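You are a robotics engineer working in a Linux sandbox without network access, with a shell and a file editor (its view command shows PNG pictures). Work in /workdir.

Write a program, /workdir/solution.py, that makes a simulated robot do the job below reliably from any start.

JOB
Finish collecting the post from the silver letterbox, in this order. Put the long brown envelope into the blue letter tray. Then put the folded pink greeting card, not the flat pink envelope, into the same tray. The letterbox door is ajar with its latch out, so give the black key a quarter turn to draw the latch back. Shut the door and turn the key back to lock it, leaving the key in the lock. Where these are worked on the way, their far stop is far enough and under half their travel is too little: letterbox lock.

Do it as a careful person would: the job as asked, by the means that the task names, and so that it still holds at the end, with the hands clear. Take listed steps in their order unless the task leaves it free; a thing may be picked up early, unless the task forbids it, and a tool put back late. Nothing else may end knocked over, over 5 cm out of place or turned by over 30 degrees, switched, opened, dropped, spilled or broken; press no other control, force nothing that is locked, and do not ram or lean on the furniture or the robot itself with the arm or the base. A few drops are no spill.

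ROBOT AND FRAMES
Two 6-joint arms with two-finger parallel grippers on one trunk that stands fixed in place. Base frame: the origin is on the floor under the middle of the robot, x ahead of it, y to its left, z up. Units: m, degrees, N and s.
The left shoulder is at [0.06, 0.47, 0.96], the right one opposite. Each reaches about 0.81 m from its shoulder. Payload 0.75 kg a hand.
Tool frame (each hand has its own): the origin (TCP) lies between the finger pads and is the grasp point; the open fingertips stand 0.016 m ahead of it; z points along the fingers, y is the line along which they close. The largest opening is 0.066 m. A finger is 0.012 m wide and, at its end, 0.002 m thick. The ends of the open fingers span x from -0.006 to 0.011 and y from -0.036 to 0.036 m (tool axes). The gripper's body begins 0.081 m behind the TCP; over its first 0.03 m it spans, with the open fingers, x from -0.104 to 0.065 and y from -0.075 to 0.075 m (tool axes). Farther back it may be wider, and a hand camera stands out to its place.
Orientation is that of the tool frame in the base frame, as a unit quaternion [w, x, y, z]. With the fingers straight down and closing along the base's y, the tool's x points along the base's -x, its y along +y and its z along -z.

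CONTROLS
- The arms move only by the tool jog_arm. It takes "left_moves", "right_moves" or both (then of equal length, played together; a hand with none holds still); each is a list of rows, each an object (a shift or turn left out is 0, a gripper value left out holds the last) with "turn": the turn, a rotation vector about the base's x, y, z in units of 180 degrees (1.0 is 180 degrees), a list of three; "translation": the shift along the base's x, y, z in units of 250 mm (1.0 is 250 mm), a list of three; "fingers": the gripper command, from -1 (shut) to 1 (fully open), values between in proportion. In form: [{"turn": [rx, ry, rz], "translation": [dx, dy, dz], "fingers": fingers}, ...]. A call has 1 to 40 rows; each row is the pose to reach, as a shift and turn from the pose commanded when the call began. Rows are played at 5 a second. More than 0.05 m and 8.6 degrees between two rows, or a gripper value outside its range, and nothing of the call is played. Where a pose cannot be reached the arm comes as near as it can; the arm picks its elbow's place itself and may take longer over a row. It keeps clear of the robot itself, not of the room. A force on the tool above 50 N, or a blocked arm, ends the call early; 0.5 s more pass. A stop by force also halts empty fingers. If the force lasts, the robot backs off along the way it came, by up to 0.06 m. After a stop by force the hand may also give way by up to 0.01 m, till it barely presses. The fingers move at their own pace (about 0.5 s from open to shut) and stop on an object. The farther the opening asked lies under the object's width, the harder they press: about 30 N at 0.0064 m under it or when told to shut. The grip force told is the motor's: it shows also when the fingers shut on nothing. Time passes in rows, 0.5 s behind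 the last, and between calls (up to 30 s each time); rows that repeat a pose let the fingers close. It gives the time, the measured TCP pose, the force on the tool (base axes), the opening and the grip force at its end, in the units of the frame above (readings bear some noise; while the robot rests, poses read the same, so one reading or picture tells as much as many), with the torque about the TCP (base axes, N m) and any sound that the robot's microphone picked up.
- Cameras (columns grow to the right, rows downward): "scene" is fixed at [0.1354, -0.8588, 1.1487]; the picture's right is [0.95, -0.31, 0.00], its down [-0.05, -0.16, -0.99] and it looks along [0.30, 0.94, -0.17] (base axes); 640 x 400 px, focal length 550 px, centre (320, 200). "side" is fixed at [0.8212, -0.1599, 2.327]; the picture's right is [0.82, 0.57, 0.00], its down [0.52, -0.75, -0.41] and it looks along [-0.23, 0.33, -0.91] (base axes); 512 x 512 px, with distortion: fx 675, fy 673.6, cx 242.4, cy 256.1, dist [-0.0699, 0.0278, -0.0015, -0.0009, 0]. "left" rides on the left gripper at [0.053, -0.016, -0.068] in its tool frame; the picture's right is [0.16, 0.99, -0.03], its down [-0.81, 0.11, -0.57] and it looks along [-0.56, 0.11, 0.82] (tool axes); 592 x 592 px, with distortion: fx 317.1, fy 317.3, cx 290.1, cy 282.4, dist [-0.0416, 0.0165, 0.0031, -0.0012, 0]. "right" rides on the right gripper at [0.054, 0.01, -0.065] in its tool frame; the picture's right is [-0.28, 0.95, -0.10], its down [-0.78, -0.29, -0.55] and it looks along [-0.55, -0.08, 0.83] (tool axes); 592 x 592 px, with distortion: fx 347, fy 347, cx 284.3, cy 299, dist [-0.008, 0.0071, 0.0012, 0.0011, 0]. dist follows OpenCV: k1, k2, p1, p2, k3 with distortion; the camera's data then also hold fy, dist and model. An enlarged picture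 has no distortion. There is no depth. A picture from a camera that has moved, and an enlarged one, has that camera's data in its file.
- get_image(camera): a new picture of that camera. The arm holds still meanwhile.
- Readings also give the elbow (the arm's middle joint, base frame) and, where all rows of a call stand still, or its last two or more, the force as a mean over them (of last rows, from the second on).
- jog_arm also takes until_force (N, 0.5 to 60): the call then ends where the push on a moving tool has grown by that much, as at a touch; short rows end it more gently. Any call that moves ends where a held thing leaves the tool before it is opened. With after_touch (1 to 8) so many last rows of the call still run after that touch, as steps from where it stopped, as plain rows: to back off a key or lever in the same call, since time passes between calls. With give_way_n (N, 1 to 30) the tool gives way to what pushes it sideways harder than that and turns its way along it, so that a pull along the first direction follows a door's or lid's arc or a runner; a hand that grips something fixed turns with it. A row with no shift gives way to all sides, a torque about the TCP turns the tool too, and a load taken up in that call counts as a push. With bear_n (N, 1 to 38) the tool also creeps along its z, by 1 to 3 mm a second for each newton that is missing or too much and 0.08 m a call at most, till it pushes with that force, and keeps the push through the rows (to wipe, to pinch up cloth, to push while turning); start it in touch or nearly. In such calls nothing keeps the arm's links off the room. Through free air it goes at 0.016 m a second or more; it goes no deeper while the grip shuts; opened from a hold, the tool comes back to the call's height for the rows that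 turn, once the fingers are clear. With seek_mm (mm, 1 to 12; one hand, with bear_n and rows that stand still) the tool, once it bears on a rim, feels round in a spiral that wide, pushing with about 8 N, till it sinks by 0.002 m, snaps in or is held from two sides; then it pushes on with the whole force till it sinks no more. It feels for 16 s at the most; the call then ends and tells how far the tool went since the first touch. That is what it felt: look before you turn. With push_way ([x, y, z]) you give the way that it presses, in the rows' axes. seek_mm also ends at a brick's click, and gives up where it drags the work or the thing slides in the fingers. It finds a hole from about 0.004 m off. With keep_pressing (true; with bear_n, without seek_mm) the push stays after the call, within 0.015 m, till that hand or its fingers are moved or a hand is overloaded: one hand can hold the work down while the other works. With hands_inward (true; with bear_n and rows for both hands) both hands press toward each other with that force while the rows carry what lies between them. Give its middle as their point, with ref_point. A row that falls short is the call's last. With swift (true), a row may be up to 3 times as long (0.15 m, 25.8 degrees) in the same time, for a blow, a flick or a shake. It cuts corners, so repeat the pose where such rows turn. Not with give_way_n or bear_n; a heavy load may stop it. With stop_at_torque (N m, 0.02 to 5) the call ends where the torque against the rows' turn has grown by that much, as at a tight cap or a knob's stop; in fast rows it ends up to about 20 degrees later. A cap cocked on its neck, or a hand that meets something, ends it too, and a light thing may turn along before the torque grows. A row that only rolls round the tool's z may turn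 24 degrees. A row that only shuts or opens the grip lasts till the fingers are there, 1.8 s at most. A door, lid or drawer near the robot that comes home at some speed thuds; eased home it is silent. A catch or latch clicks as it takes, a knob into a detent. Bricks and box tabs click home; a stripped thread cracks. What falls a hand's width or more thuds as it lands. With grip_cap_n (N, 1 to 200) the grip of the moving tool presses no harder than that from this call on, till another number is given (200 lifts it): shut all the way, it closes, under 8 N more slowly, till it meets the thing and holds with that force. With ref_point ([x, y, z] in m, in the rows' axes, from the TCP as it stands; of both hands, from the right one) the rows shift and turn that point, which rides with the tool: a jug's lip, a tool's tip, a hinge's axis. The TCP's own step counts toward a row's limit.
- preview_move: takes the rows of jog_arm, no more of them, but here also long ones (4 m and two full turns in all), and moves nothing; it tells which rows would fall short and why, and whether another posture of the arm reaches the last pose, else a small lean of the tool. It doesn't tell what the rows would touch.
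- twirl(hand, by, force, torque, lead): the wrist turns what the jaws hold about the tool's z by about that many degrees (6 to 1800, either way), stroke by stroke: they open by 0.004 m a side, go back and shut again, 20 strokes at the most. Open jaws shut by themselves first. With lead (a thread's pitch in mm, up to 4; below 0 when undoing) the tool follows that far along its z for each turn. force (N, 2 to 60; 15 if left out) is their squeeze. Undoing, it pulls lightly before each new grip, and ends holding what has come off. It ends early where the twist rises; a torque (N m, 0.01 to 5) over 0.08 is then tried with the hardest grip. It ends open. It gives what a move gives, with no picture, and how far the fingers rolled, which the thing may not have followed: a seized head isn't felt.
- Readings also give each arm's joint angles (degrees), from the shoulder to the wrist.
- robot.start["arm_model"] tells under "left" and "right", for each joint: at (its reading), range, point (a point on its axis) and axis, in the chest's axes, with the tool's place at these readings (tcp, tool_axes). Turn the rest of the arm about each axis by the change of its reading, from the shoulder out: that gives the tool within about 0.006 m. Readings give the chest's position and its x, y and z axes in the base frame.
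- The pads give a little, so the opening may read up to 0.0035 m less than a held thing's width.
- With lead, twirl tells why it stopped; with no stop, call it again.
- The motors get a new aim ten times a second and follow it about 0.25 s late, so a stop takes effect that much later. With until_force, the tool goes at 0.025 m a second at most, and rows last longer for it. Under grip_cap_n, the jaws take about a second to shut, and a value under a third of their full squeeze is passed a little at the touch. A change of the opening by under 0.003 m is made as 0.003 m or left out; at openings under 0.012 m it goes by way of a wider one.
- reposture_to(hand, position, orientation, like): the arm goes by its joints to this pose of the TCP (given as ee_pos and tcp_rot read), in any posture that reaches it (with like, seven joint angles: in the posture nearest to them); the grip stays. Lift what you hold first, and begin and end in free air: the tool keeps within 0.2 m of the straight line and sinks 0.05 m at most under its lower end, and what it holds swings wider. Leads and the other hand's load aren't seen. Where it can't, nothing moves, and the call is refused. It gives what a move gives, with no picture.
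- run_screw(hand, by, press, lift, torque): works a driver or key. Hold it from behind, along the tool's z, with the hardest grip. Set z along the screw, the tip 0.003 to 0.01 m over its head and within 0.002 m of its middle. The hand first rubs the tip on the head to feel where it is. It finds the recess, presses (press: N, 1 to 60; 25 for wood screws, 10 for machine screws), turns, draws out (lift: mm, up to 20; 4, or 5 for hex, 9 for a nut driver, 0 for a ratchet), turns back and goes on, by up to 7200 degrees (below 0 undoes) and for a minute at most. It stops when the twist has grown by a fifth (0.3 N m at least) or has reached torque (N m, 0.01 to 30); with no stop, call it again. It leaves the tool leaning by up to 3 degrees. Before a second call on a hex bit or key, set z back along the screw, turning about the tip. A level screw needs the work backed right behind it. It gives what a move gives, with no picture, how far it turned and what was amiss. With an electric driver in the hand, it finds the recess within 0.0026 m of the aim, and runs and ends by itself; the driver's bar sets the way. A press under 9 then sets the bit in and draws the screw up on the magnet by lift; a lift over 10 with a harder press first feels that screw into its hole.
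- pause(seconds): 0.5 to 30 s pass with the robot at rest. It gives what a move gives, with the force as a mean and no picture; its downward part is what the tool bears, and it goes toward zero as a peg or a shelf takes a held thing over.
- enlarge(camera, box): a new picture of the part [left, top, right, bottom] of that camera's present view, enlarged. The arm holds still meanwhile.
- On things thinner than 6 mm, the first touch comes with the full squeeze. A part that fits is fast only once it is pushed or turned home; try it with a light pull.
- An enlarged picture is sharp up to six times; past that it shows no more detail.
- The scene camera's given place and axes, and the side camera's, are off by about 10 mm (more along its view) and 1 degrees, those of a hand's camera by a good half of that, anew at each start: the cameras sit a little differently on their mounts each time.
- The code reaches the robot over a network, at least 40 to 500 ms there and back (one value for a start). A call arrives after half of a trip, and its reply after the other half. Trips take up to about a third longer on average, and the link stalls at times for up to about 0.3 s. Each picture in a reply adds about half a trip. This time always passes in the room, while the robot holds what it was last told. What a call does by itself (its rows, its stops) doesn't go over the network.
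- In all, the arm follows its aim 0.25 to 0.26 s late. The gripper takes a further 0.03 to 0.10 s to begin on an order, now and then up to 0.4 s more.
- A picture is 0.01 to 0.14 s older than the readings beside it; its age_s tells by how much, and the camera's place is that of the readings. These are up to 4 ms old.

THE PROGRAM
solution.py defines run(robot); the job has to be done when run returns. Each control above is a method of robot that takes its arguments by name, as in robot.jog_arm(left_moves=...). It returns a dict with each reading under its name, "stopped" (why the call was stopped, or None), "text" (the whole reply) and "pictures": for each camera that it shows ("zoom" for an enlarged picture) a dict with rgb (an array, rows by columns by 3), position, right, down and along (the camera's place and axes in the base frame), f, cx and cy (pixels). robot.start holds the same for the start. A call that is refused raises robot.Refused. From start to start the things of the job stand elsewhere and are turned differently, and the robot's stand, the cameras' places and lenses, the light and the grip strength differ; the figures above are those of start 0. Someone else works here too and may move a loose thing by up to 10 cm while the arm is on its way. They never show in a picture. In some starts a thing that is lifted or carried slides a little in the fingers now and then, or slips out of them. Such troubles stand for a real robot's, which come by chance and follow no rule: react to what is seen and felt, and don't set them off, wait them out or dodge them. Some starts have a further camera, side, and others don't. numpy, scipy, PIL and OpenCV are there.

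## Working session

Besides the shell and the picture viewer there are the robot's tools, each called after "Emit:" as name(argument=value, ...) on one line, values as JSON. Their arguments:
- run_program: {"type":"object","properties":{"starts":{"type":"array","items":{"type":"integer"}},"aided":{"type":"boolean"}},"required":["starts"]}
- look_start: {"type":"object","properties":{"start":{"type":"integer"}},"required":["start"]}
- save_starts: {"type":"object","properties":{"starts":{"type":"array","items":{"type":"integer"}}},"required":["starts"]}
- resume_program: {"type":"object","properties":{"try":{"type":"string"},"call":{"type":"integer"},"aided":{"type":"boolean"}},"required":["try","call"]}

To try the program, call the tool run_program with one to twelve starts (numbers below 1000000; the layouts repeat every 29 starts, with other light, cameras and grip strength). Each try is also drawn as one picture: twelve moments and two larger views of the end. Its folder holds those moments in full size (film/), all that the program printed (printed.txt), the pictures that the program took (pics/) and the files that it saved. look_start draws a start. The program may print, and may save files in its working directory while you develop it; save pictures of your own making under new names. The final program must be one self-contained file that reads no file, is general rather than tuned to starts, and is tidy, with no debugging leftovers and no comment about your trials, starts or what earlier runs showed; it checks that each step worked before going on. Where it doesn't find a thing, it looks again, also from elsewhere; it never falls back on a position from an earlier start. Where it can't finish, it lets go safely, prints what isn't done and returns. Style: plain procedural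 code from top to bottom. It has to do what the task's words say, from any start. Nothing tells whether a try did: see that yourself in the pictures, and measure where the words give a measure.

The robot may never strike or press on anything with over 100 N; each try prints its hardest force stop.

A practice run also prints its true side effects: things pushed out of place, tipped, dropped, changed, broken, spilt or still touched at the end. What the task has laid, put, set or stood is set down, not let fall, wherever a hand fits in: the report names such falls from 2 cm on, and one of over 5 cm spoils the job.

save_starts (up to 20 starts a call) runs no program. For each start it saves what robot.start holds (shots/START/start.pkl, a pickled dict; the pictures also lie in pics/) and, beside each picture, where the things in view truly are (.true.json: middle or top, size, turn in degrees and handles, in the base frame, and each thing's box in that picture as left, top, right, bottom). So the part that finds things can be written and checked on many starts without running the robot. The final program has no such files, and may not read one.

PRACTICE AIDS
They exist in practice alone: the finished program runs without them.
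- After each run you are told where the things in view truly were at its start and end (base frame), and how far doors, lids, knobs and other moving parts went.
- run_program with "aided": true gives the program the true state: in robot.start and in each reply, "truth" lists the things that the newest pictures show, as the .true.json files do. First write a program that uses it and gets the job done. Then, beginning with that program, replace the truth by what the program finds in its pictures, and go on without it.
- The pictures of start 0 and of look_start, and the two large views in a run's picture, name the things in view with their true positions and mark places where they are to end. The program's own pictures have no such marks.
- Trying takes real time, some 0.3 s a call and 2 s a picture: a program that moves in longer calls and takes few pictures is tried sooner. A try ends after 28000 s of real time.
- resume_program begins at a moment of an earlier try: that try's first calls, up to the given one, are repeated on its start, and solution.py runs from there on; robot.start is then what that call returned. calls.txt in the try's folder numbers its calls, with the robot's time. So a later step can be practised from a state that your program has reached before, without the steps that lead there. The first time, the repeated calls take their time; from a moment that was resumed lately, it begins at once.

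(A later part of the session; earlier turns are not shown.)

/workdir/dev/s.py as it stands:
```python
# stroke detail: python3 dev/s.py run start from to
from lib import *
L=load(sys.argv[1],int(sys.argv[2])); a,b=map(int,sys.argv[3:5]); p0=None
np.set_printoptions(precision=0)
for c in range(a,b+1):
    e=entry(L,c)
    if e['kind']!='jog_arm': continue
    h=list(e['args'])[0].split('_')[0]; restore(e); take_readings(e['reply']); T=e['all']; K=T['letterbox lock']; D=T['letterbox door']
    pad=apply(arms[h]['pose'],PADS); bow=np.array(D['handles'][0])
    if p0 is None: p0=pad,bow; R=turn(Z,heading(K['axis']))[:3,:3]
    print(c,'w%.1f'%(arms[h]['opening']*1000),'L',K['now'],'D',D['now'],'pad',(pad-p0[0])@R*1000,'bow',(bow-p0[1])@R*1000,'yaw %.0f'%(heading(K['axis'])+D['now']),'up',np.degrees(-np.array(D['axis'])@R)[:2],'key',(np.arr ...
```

```bash
cd /workdir && cat > dev/s2.sh <<'E'
python3 /workdir/dev/s.py "$@" | sed 's/key \[[^]]*\]//; s/\. / /g; s/\.\]/]/g; s/  */ /g; s/\[ /[/g; s/kyaw [-0-9]* //; s/-0\([] ]\)/0\1/g'
E
sh dev/s2.sh 042 294 216 222; sh dev/s2.sh 042 294 261 267;  sh dev/s2.sh 042 294 139 148; sh dev/s2.sh 042 295 237 244;  sh dev/s2.sh 042 295 144 150; sh dev/s2.sh 042 119 73 84; sh dev/s2.sh 042 17 55 61
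```

```text
216 w4.4 L 0.7 D 0.1 pad [0 0 0] bow [0 0 0] yaw 10 up [0 0] hyaw -1 2
217 w4.4 L 0.7 D -0.0 pad [2 0 0] bow [1 1 0] yaw 10 up [0 0] hyaw -1 2
218 w5.5 L 0.8 D -0.0 pad [2 1 0] bow [2 1 0] yaw 10 up [0 0] hyaw -1 19
219 w10.1 L 3.1 D -0.0 pad [2 3 2] bow [2 0 0] yaw 11 up [0 0] hyaw -1 24
220 w10.9 L 11.1 D -0.0 pad [2 3 3] bow [1 -1 0] yaw 12 up [0 0] hyaw -2 30
221 w11.4 L 11.2 D -0.0 pad [2 4 4] bow [2 -1 0] yaw 12 up [0 0] hyaw -2 29
222 w12.5 L 11.2 D -0.0 pad [2 4 5] bow [2 -1 0] yaw 12 up [0 0] hyaw -2 29
261 w4.4 L 25.0 D -0.0 pad [0 0 0] bow [0 0 0] yaw 13 up [0 0] hyaw -1 28
262 w4.4 L 25.0 D -0.0 pad [1 1 0] bow [1 0 0] yaw 13 up [0 0] hyaw -1 28
263 w6.0 L 25.0 D -0.0 pad [2 0 1] bow [2 0 0] yaw 13 up [0 0] hyaw -1 44
264 w9.1 L 34.7 D -0.0 pad [1 1 3] bow [1 -1 0] yaw 14 up [0 0] hyaw -2 55
265 w9.1 L 48.2 D 0.1 pad [1 2 3] bow [1 1 0] yaw 13 up [0 0] hyaw -1 69
266 w9.6 L 59.6 D 0.0 pad [1 2 3] bow [1 1 0] yaw 13 up [0 0] hyaw 0 80
267 w9.9 L 69.8 D 0.0 pad [1 3 2] bow [2 3 0] yaw 13 up [0 0] hyaw 0 91
139 w4.4 L 90.0 D 7.6 pad [0 0 0] bow [0 0 0] yaw 6 up [0 0] hyaw 0 94
140 w4.4 L 90.0 D -0.0 pad [21 0 0] bow [22 -1 0] yaw 6 up [0 0] hyaw 1 95
141 w5.2 L 90.0 D 0.0 pad [22 -2 0] bow [22 -1 0] yaw 6 up [0 0] hyaw 1 73
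142 w9.1 L 87.6 D 0.1 pad [23 -3 3] bow [23 -2 2] yaw 7 up [0 1] hyaw 0 66
143 w9.6 L 76.2 D 0.0 pad [23 -3 5] bow [24 -2 3] yaw 6 up [0 1] hyaw 1 54
144 w9.6 L 65.1 D 0.0 pad [23 -4 4] bow [24 -3 3] yaw 6 up [0 1] hyaw 1 43
145 w9.6 L 53.7 D 0.2 pad [23 -4 5] bow [24 -3 4] yaw 5 up [0 1] hyaw 1 32
146 w10.1 L 45.9 D 0.5 pad [24 -4 7] bow [25 -2 5] yaw 5 up [0 2] hyaw 2 23
147 w12.2 L 45.8 D 0.5 pad [24 -2 11] bow [25 -4 8] yaw 3 up [0 3] hyaw 4 21
148 w13.0 L 45.7 D 0.5 pad [24 -4 8] bow [27 -10 5] yaw 5 up [0 2] hyaw 3 26
237 w4.3 L 56.2 D 0.1 pad [0 0 0] bow [0 0 0] yaw 51 up [0 0] hyaw 2 60
238 w4.3 L 56.2 D -0.0 pad [2 -1 0] bow [1 0 0] yaw 52 up [0 0] hyaw 1 59
239 w5.5 L 56.3 D 0.3 pad [3 0 -1] bow [2 0 0] yaw 53 up [0 0] hyaw 1 77
240 w6.9 L 73.2 D 0.4 pad [2 0 -4] bow [2 0 0] yaw 52 up [0 0] hyaw 2 94
241 w6.9 L 83.1 D 0.6 pad [2 2 -5] bow [2 1 0] yaw 51 up [0 0] hyaw 3 104
242 w7.3 L 83.5 D 0.0 pad [2 2 -5] bow [3 0 1] yaw 53 up [1 0] hyaw 0 103
243 w7.3 L 83.5 D 0.0 pad [2 1 -5] bow [4 -2 4] yaw 56 up [2 0] hyaw -3 101
244 w6.2 L 83.6 D 0.2 pad [2 1 -4] bow [5 -3 8] yaw 60 up [5 1] hyaw -6 98
144 w4.3 L 84.1 D -0.0 pad [0 0 0] bow [0 0 0] yaw 10 up [0 0] hyaw 0 87
145 w4.3 L 84.1 D -0.0 pad [5 0 0] bow [6 1 0] yaw 12 up [0 0] hyaw 1 88
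146 w4.6 L 84.1 D 0.2 pad [5 -2 1] bow [5 -1 0] yaw 12 up [0 0] hyaw 0 67
147 w6.8 L 73.8 D 0.8 pad [5 -2 2] bow [7 -2 0] yaw 12 up [0 0] hyaw 1 53
148 w6.8 L 49.6 D 1.4 pad [5 -4 3] bow [7 -4 0] yaw 12 up [0 0] hyaw 1 29
149 w7.7 L 31.0 D 0.0 pad [6 -3 4] bow [8 -8 1] yaw 14 up [0 1] hyaw -2 10
150 w0.0 L 29.0 D 0.1 pad [5 -2 7] bow [10 -31 0] yaw 21 up [0 0] hyaw -9 29
73 w4.6 L 0.0 D 10.8 pad [0 0 0] bow [0 0 0] yaw 49 up [0 0] hyaw 0 6
74 w4.6 L 0.0 D 10.7 pad [0 0 0] bow [0 0 0] yaw 49 up [0 0] hyaw 0 5
75 w4.8 L 0.0 D 10.4 pad [0 0 -1] bow [0 0 0] yaw 49 up [-1 0] hyaw -1 16
76 w7.7 L 6.5 D 9.1 pad [0 -2 -1] bow [0 -2 0] yaw 51 up [0 0] hyaw -5 27
77 w7.8 L 27.6 D 6.4 pad [0 -2 -2] bow [0 -3 0] yaw 49 up [0 0] hyaw -6 48
78 w9.4 L 32.1 D 6.2 pad [0 -1 -5] bow [1 1 2] yaw 48 up [1 0] hyaw -5 50
79 w0.0 L 32.2 D 6.2 pad [0 0 -5] bow [5 3 7] yaw 52 up [3 1] hyaw -8 28
81 w0.0 L 32.2 D 18.5 pad [-39 2 -8] bow [-32 3 3] yaw 53 up [1 0] hyaw 3 31
82 w65.9 L 32.2 D 20.1 pad [-39 3 -9] bow [-32 -28 0] yaw 61 up [0 0] hyaw -3 27
84 w65.9 L 32.3 D 42.9 pad [-173 -49 276] bow [-53 -149 0] yaw 94 up [0 0] hyaw -51 33
55 w4.8 L -0.0 D 24.9 pad [0 0 0] bow [0 0 0] yaw 5 up [0 0] hyaw -2 3
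56 w4.8 L 0.0 D 11.9 pad [36 0 0] bow [35 0 0] yaw 5 up [0 0] hyaw -1 3
57 w5.4 L 0.0 D 11.4 pad [36 0 -1] bow [36 -1 0] yaw 6 up [0 0] hyaw -2 17
58 w10.5 L 1.7 D 8.1 pad [35 0 1] bow [36 -3 0] yaw 6 up [0 0] hyaw -6 21
59 w10.5 L 10.7 D 6.2 pad [36 -1 1] bow [36 -4 0] yaw 4 up [0 0] hyaw -6 30
60 w10.5 L 19.4 D 6.2 pad [35 0 -1] bow [36 -2 0] yaw 3 up [0 0] hyaw -4 39
61 w10.2 L 30.2 D 6.2 pad [36 1 -2] bow [37 1 0] yaw 1 up [0 0] hyaw -2 50
```

```bash
cd /workdir && ls src dev && wc -l src/*.py && ls runs | tail -20
```

```text
dev:
a1.py
a10.py
a11.py
a12.py
a13.py
a14.py
a15.py
a16.py
a17.py
a18.py
a19.py
a2.py
a20.py
a21.py
a22.py
a23.py
a24.py
a25.py
a26.py
a27.py
a28.py
a29.py
a3.py
a30.py
a31.py
a32.py
a33.py
a34.py
a35.py
a36.py
a4.py
a5.py
a6.py
a7.py
a8.py
a9.py
b.sh
cam.py
e1.py
e10.py
e11.py
e12.py
e13.py
e14.py
e15.py
e16.py
e17.py
e17b.py
e18.py
e19.py
e2.py
e3.py
e4.py
e5.py
e6.py
e7.py
e8.py
e9.py
ed.py
exp.py
geo.py
j.py
k.py
kin.py
lib.py
mont.py
pic.py
q.py
r.py
s.py
s2.sh
tab.py
v.py
x.py

src:
p1_arm.py
p2_shapes.py
p3_see.py
p4_things.py
p5_plan.py
p6_post.py
p7_lock.py
p9_run.py
  282 src/p1_arm.py
  128 src/p2_shapes.py
  300 src/p3_see.py
  132 src/p4_things.py
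  309 src/p5_plan.py
  260 src/p6_post.py
  209 src/p7_lock.py
   30 src/p9_run.py
 1650 total
040_start119
040_start122
040_start127
040_start144
040_start205
040_start206
041_start290
041_start291
041_start292
041_start294
041_start295
041_start296
041_start297
041_start298
041_start299
041_start302
042_start119
042_start17
042_start294
042_start295
```

```bash
cd /workdir && cat src/p0*.py src/p1_arm.py src/p2_shapes.py 2>/dev/null
```

```text
"""Put the brown envelope and the pink card into the blue tray, then shut and lock the letterbox.

Poses are 4 x 4 matrices, lengths are metres and angles degrees.
"""
import itertools

import cv2
import numpy as np
from scipy.optimize import least_squares
from scipy.spatial.distance import cdist
from scipy.spatial.transform import Rotation

# ---------------------------------------------------------------- frames

X, Y, Z = 0, 1, 2


def turn(axis, degrees):
    """Rotation about a coordinate axis; an array of angles gives an array of poses."""
    angle = np.radians(degrees)
    pose = np.tile(np.eye(4), np.shape(angle) + (1, 1))
    i, j = (axis + 1) % 3, (axis + 2) % 3
    pose[..., i, i] = pose[..., j, j] = np.cos(angle)
    pose[..., j, i] = np.sin(angle)
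    pose[..., i, j] = -pose[..., j, i]
    return pose


def shift(x=0.0, y=0.0, z=0.0):
    offset = np.stack(np.broadcast_arrays(x, y, z), axis=-1)
    pose = np.tile(np.eye(4), offset.shape[:-1] + (1, 1))
    pose[..., :3, 3] = offset
    return pose


def nudge(six):
    """Pose from a shift and a rotation vector in radians."""
    pose = np.eye(4)
    pose[:3, :3] = cv2.Rodrigues(np.array(six[3:], float))[0]
    pose[:3, 3] = six[:3]
    return pose


def inverse(pose):
    return np.linalg.inv(pose)


def apply(pose, points):
    return np.asarray(points, float) @ pose[:3, :3].T + pose[:3, 3]


def heading(vector):
    return np.degrees(np.arctan2(vector[1], vector[0]))


def wrap(degrees, period=360):
    return (degrees + period / 2) % period - period / 2


def difference(start, end):
    """Shift and rotation vector, in base axes, that lead from one pose to another."""
    rotation = Rotation.from_matrix(end[:3, :3] @ start[:3, :3].T)
    return end[:3, 3] - start[:3, 3], rotation.as_rotvec(degrees=True)


def between(start, end, step=0.015):
    """Poses along the straight way from start (left out) to end."""
    move, spin = difference(start, end)
    count = int(max(np.linalg.norm(move) / step, np.linalg.norm(spin) / 6)) + 1
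    poses = np.tile(start, (count, 1, 1))
    part = np.arange(1, count + 1)[:, None] / count
    poses[:, :3, :3] = Rotation.from_rotvec(part * spin, degrees=True).as_matrix() @ start[:3, :3]
    poses[:, :3, 3] += part * move
    return poses


def pointing(yaw, pitch, roll):
    """Tool orientation: fingers heading yaw, dipped by pitch; at roll 0 the camera hangs below."""
    return turn(Z, yaw) @ turn(Y, 90 + np.asarray(pitch)) @ turn(Z, roll)


# ---------------------------------------------------------------- kinematics

HANDS = ("left", "right")
OTHER = {"left": "right", "right": "left"}
SHOULDER = {"left": np.array([0.06, 0.47, 0.96]), "right": np.array([0.06, -0.47, 0.96])}
JOINT_SIGN = {"left": np.array([-1, 1, 1, -1, 1, -1]), "right": np.ones(6)}
UPPER_ARM, FOREARM, WRIST_TO_TCP, ELBOW_OFFSET = 0.3059, 0.3, 0.1997, 11.23
JOINT_LOW = np.array([-170, -75, 22, -171, -102, -171])
JOINT_HIGH = np.array([170, 69, 165, 171, 123, 171])
FULL_OPENING = 0.066
PADS = np.array([0.0025, 0, 0.013])  # where the fingers pinch, in the tool frame


def link_poses(hand, joints):
    """Frames of upper arm (at the shoulder), forearm (at the elbow) and tool; z runs along each."""
    q = np.moveaxis(np.asarray(joints, float), -1, 0)
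    upper = shift(*SHOULDER[hand]) @ turn(Z, q[0]) @ turn(Y, q[1] + ELBOW_OFFSET)
    fore = upper @ shift(z=UPPER_ARM) @ turn(Y, q[2] - ELBOW_OFFSET)
    wrist = fore @ shift(z=FOREARM) @ turn(Z, q[3]) @ turn(Y, q[4]) @ turn(Z, q[5])
    return upper, fore, wrist @ shift(z=WRIST_TO_TCP)


def tool_pose(hand, joints):
    return link_poses(hand, joints)[2]


def joints_for(hand, poses, bend):
    """Joint angles for tool poses, with the wrist bent the way of bend (+1 or -1)."""
    wrist = poses[..., :3, 3] - WRIST_TO_TCP * poses[..., :3, 2] - SHOULDER[hand]
    x, y, z = np.moveaxis(wrist, -1, 0)
    cosine = (x * x + y * y + z * z - UPPER_ARM**2 - FOREARM**2) / (2 * UPPER_ARM * FOREARM)
    elbow = np.arccos(np.clip(cosine, -1, 0.985))
    lean = np.arctan2(np.hypot(x, y), z)
    lean = lean - np.arctan2(FOREARM * np.sin(elbow), UPPER_ARM + FOREARM * np.cos(elbow))
    waist, lean, elbow = np.degrees([np.arctan2(y, x), lean, elbow])
    m = turn(Y, -lean - elbow) @ turn(Z, -waist) @ poses
    angles = np.degrees([np.arctan2(bend * m[..., 1, 2], bend * m[..., 0, 2]),
                         bend * np.arccos(np.clip(m[..., 2, 2], -1, 1)),
                         np.arctan2(bend * m[..., 2, 1], -bend * m[..., 2, 0])])
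    return np.stack([waist, lean - ELBOW_OFFSET, elbow + ELBOW_OFFSET, *angles], axis=-1)


# ---------------------------------------------------------------- moving

# Each arm's true joint angles are those that it reads plus an offset, which the cameras measure.
arms = {hand: {"offset": np.zeros(6), "trim": np.zeros(6)} for hand in HANDS}


def set_offset(hand, offset):
    joints = arms[hand]["read"] + offset
    arms[hand].update(offset=offset, joints=joints, pose=tool_pose(hand, joints))


def take_readings(reply):
    for hand in HANDS:
        w, x, y, z = reply[hand + "_tcp_rot"]
        pose = shift(*reply[hand + "_ee_pos"])
        pose[:3, :3] = Rotation.from_quat([x, y, z, w]).as_matrix()
        joints = np.delete(reply[hand + "_joint angles"], 2) * JOINT_SIGN[hand]
        finer = joints_for(hand, pose, 1 if joints[4] > 0 else -1)
        arms[hand].update(opening=reply[hand + "_grip_width"],
                          read=finer if np.abs(finer - joints).max() < 0.7 else joints)
        set_offset(hand, arms[hand]["offset"])


def command_for(hand, joints, way):
    """The command that brings the soft joints to these angles, moving each the given way."""
    load = 0.4 + 4.0 * np.sin(np.radians(joints[1] + joints[2]))
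    load += 6.6 * np.sin(np.radians(joints[1] + ELBOW_OFFSET))
    sag = np.array([0, 0.17 + 0.159 * load, 0.3, 0, 0.17, 0])
    friction = np.array([0.14, 0.44 + 0.089 * abs(load), 0.42, 0.15, 0.27, 0.1])
    return joints - arms[hand]["offset"] - arms[hand]["trim"] - sag + way * friction


def reposture(robot, hand, command):
    """Go to a command by the joints. Returns whether the arm did."""
    pose = tool_pose(hand, command)
    x, y, z, w = Rotation.from_matrix(pose[:3, :3]).as_quat()
    try:
        reply = robot.reposture_to(hand=hand, position=pose[:3, 3].tolist(), orientation=[w, x, y, z],
                                   like=np.insert(command * JOINT_SIGN[hand], 2, 0).tolist())
    except robot.Refused:
        return False
    take_readings(reply)
    arms[hand]["aim"] = arms[hand]["read"] if reply["stopped"] else command
    return not reply["stopped"]


def reset_aim(robot, hand):
    """Command the pose that the arm rests in, so that later rows count from a known pose."""
    arms[hand]["aim"] = arms[hand]["read"]
    reposture(robot, hand, command_for(hand, arms[hand]["joints"], 0))


def subdivide(hand, start, end, step, angle):
    """Joint angles from start (left out) to end, so close that the tool moves by step and angle."""
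    probe = tool_pose(hand, np.linspace(start, end, 9))
    moves = np.linalg.norm(np.diff(probe[:, :3, 3], axis=0), axis=1)
    traces = np.einsum("nij,nij->n", probe[1:, :3, :3], probe[:-1, :3, :3])
    spins = np.degrees(np.arccos(np.clip((traces - 1) / 2, -1, 1)))
    count = max(8 * moves.max() / step, 8 * spins.max() / angle, np.abs(end - start).max() / angle)
    return list(np.linspace(start, end, int(count) + 2)[1:])


def play(robot, hand, commands, opening=None):
    """Send joint commands as tool rows. Returns whether all of them were played."""
    arm = arms[hand]
    for first in range(0, len(commands), 40):
        chunk, rows = commands[first:first + 40], []
        for pose in tool_pose(hand, chunk):
            move, spin = difference(tool_pose(hand, arm["aim"]), pose)
            rows.append({"translation": (move / 0.25).tolist(), "turn": (spin / 180).tolist()})
            if opening is not None:
                rows[-1]["fingers"] = float(2 * opening / FULL_OPENING - 1)
        reply = robot.jog_arm(**{hand + "_moves": rows})
        take_readings(reply)
        arm.update(aim=chunk[-1], slipped="left the tool" in str(reply["stopped"]))
        if reply["stopped"] or "out of reach" in reply["text"] or np.abs(arm["read"] - arm["aim"]).max() > 12:
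            note("ASTRAY", arm["joints"], arm["aim"], [l[-75:] for l in reply["text"].split("\n") if "out of reach" in l])
            reset_aim(robot, hand)
            return False
    return True


def with_wrist_flips(start, path):
    """Add corners so that the other joints rest while the wrist bends through straight."""
    corners = [start]
    for corner in path:
        last = corners[-1]
        if last[4] * corner[4] < 0:
            straight = last + (corner - last) * last[4] / (last[4] - corner[4])
            corners += [straight + [0, 0, 0, 0, np.clip(end[4], -18, 18), 0] for end in (last, corner)]
        corners.append(corner)
    return corners[1:]


def follow(robot, hand, path, step=0.035, opening=None):
    """Move through joint angles. Returns whether the move ran to its end."""
    arm = arms[hand]
    previous = resting = arm["joints"]
    commands, way = [arm["aim"]], np.zeros(6)
    for corner in with_wrist_flips(previous, path):
        for previous in subdivide(hand, previous, corner, step, min(7.5, 3 + 200 * step)):
            moving = np.abs(previous - resting) > 0.1
            way = np.where(moving, np.sign(previous - resting), way)
            resting = np.where(moving, previous, resting)
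            commands += subdivide(hand, commands[-1], command_for(hand, previous, way), 0.048, 8.3)
    return play(robot, hand, commands[1:], opening)


def straight_path(hand, joints, poses, step=0.015):
    """Joint angles that lead the tool from a posture straight through the poses."""
    way = [tool_pose(hand, joints)]
    for pose in np.reshape(poses, (-1, 4, 4)):
        way.extend(between(way[-1], pose, step))
    path = joints_for(hand, np.array(way[1:]), np.sign(joints[4]))
    return np.unwrap(np.vstack([joints, path]), period=360, axis=0)[1:]


def glide(robot, hand, poses, step=0.015, opening=None):
    path = straight_path(hand, arms[hand]["joints"], poses, step)
    return follow(robot, hand, np.clip(path, JOINT_LOW - 2, JOINT_HIGH + 1), 1.2 * step, opening)


def aimed_by_wrist(hand, pose):
    """The pose nearest to the given one at the pads that leaves shoulder and elbow at rest."""
    wrist = apply(arms[hand]["pose"], [0, 0, -WRIST_TO_TCP])
    arm = pose[:3, :3] @ (PADS + [0, 0, WRIST_TO_TCP])
    wanted = apply(pose, PADS) - wrist
    aimed = nudge([*wrist, *np.cross(arm, wanted) / (arm @ wanted)])
    aimed[:3, :3] = aimed[:3, :3] @ pose[:3, :3]
    return aimed @ shift(z=WRIST_TO_TCP)


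def pads_miss(hand, pose):
    """How far the pads lie beside and short of their place in the given pose."""
    miss = apply(inverse(arms[hand]["pose"]) @ pose, PADS) - PADS
    return np.hypot(*miss[:2]), miss[2]


def settle(robot, hand, pose, tolerance=0.002):
    """Go to a pose in free air and correct until the readings agree with it."""
    arm = arms[hand]
    for _ in range(8):
        beside, short = pads_miss(hand, pose)
        turned = np.linalg.norm(difference(arm["pose"], pose)[1])
        note("~%.0f/%.0f" % (beside * 1000, short * 1000))
        if beside > 0.008 or abs(short) > 1.5 * tolerance or turned > 4:
            goal = straight_path(hand, arm["joints"], pose)[-1]
            if not glide(robot, hand, pose):
                return False
            arm["trim"] = np.clip(arm["trim"] + 0.3 * np.clip(arm["joints"] - goal, -1, 1), -1.5, 1.5)
        elif beside > tolerance:
            glide(robot, hand, aimed_by_wrist(hand, pose))
        else:
            break
    return np.hypot(*pads_miss(hand, pose)) < 0.005


def set_opening(robot, hand, opening):
    return play(robot, hand, [command_for(hand, arms[hand]["joints"], 0)] * 3, opening)

# ---------------------------------------------------------------- shapes
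# Sizes are nominal; the cameras measure the factor scene["scale"] that they are multiplied by.

STAND_TOP = np.array(list(itertools.product(np.linspace(-0.25, 0.2, 16), np.linspace(-0.62, 0.62, 40), [0.82])))
ARM_FEET = [place + apply(shift(z=z), radius * turn(Z, range(0, 360, 30))[:, :3, 0])
            for place in SHOULDER.values() for z, radius in ((-0.11, 0.09), (-0.05, 0.075), (0.02, 0.06))]
BOX_HALF = np.array([0.048, 0.103, 0.14])  # x runs into the box, y towards the hinge
BOX_HINGE = np.array([-0.0428, 0.0823, -0.003])  # from the box's middle, level with the lock
BOX_UNDER_ENVELOPE, AJAR = np.array([-0.0095, -0.028, -0.14]), 25  # first guesses for the search
ENVELOPE_LENGTH, ENVELOPE_WIDTH = 0.22, 0.115
TRAY_LENGTH, TRAY_WIDTH, TRAY_HEIGHT = 0.3255, 0.2395, 0.06
CARD_HEIGHT, CARD_WIDTH, CARD_SPREAD = 0.1415, 0.1015, 15.5

# The door's frame has its origin where the lock's axis meets the panel; x runs into the box.
DOOR_HINGE = np.array([0.002, 0.1388, 0.0])
DOOR_EXTENT = np.array([[-0.006, -0.031, -0.121], [0.008, 0.141, 0.127]])
KEY_BOW, BOW_RADIUS, BOW_THICKNESS = np.array([-0.015, 0.0, 0.0]), 0.0112, 0.005
PUSH_SPOT = np.array([-0.004, 0.0, 0.04])

# The picture on the door, by how much blue light its inks take: leaves, lettering and a bouquet.
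PRINT_CELL, PRINT_LEFT, PRINT_TOP, PRINT_SHADES = 0.003, 0.126, 0.0945, " .:-=+*#%@"
DOOR_PRINT = """
|+++*+#+*.                            .:-++==+|
|++++++=*                             :*+=+===|
|=++==+:=.                            ::==*+=+|
|=+=+==:--                            =---=-==|
|-==+-::                                .:.=--|
|:.:=. =                                +  :-=|
|=:-.  .                                :  -: |
|=  -                                      .- |
|   :  .                                   -  |
|      ....                                   |
|      :..                                    |
|                                             |
|                                             |
|                                             |
|                                             |
|                                             |
|        .     .     -   := .=    .* .=- .    |
|        +.    :*.:#::   =+  %:-  -*+=#+==    |
|      .:=*    .* -%-:   #:::::-. =.#:::#     |
|      :#.-    == -*=*  .@:.::--   ++.-:=:    |
|     --#   +  -*:++=*= :%:.::--  :%*=%:++    |
|     *-#  .=+ -* :..:   #:.:.::  :@#-%-++    |
|    =*:#  +-* -#-#.:%   #:++ =*  =#+%@-*+    |
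|    ...%--%:  -#.%.:%   #:++.=*  .+= #:++    |
|       =**=    . =..:   = :: :.   -: =.-:    |
|                                             |
|                          ::                 |
|                          --.                |
|                     ...::--    .            |
|                   .:--=+-==: ...            |
|                 -=--=+**+++=--:             |
|              .  :===-=*#++*+=-.: :.         |
|              .::-=*+**=**+++*+=:--:         |
|              ::=-++=##+=+++*#*=-=:          |
|              .:=-=++#**-*#**#*+--           |
|             ::-=*##+**++*+**+++=-           |
|             .--=#%#*=+*+*+**#***:           |
|             .=:*#%*-  +-:=-==+++=.          |
|            ..+=*##=: .-:+-:=++==-           |
|            :-=-++*=:.-. =*+-*=++-.          |
|           :-===++=+=== .-+-=##++-:.         |
|            :.-+*++**#*--*+-=*#+-.:.         |
|             :.:=+===%#*###++**=-            |
|             :   +==+%+=*%##-=-.             |
|                 :.:-#*=+**+-.               |
|                      *%=+-:-.               |
|                      .+    -.               |
|                     ..:   .-.               |
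|                       .                     |
|                     .-*:                    |
|                    -=#*++.                  |
|                   .-+**===                  |
|                    -=*+=-=                  |
|                   .-:+=---                  |
|                   ..:=-...                  |
|                      .                      |
"""


def box_corners(low, high):
    return np.array(list(itertools.product(*zip(low, high))))


def wall(start, end, height):
    return np.array([[*start, 0], [*end, 0], [*end, height], [*start, height]])


def tray_parts():
    """Floor and walls; the side towards +x is low between two corner stubs."""
    x, y = TRAY_LENGTH / 2, TRAY_WIDTH / 2
    rim = [(x, y - 0.025), (x, y), (-x, y), (-x, -y), (x, -y), (x, 0.025 - y)]
    walls = [wall(a, b, TRAY_HEIGHT) for a, b in zip(rim, rim[1:])]
    return walls + [box_corners((-x, -y, 0), (x, y, 0.007))]


def card_parts():
    """Two leaves standing on their lower edges; they open towards +x."""
    x, y = CARD_WIDTH * turn(Z, CARD_SPREAD)[:2, 0]
    return [wall((-x / 2, 0), (x / 2, side * y), CARD_HEIGHT) for side in (-1, 1)]


def rectangle(x, y):
    return np.array([(-1, -1, 0), (1, -1, 0), (1, 1, 0), (-1, 1, 0)]) * [x, y, 0] / 2


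def fallen_card_parts():
    """One leaf lying flat and the other rising over it; they open towards +x."""
    leaf = rectangle(CARD_WIDTH, CARD_HEIGHT)
    return [leaf, apply(shift(-CARD_WIDTH / 2) @ turn(Y, -2 * CARD_SPREAD) @ shift(CARD_WIDTH / 2), leaf)]


def finger_parts(opening, whole=False):
    """The fingers' tips, or the whole fingers, in the tool frame."""
    points = [(-2.6, 0, 16), (7.3, 0, 16), (-2.6, 1.5, 16), (7.3, 1.5, 16),
              (-14.7, 3.2, -20), (12, 3.2, -20), (-12, 16.6, -20), (14.8, 16.6, -20)]
    if whole:
        points += [(-32, 4, -70), (-32, 36, -70), (22, 4, -55), (22, 34, -50)]
    points = np.array(points) / 1000 + [0, opening / 2, 0]
    return [points, points * [1, -1, 1]]


# Each shape is a list of convex parts, given by their corners.
SHAPES = {"envelope": [rectangle(ENVELOPE_WIDTH, ENVELOPE_LENGTH)], "tray": tray_parts(),
          "card": card_parts(), "fallen card": fallen_card_parts()}
LEVELS = {"envelope": 2 * BOX_HALF[2], "door": BOX_HALF[2] + BOX_HINGE[2]}  # the others stand on the desk
```

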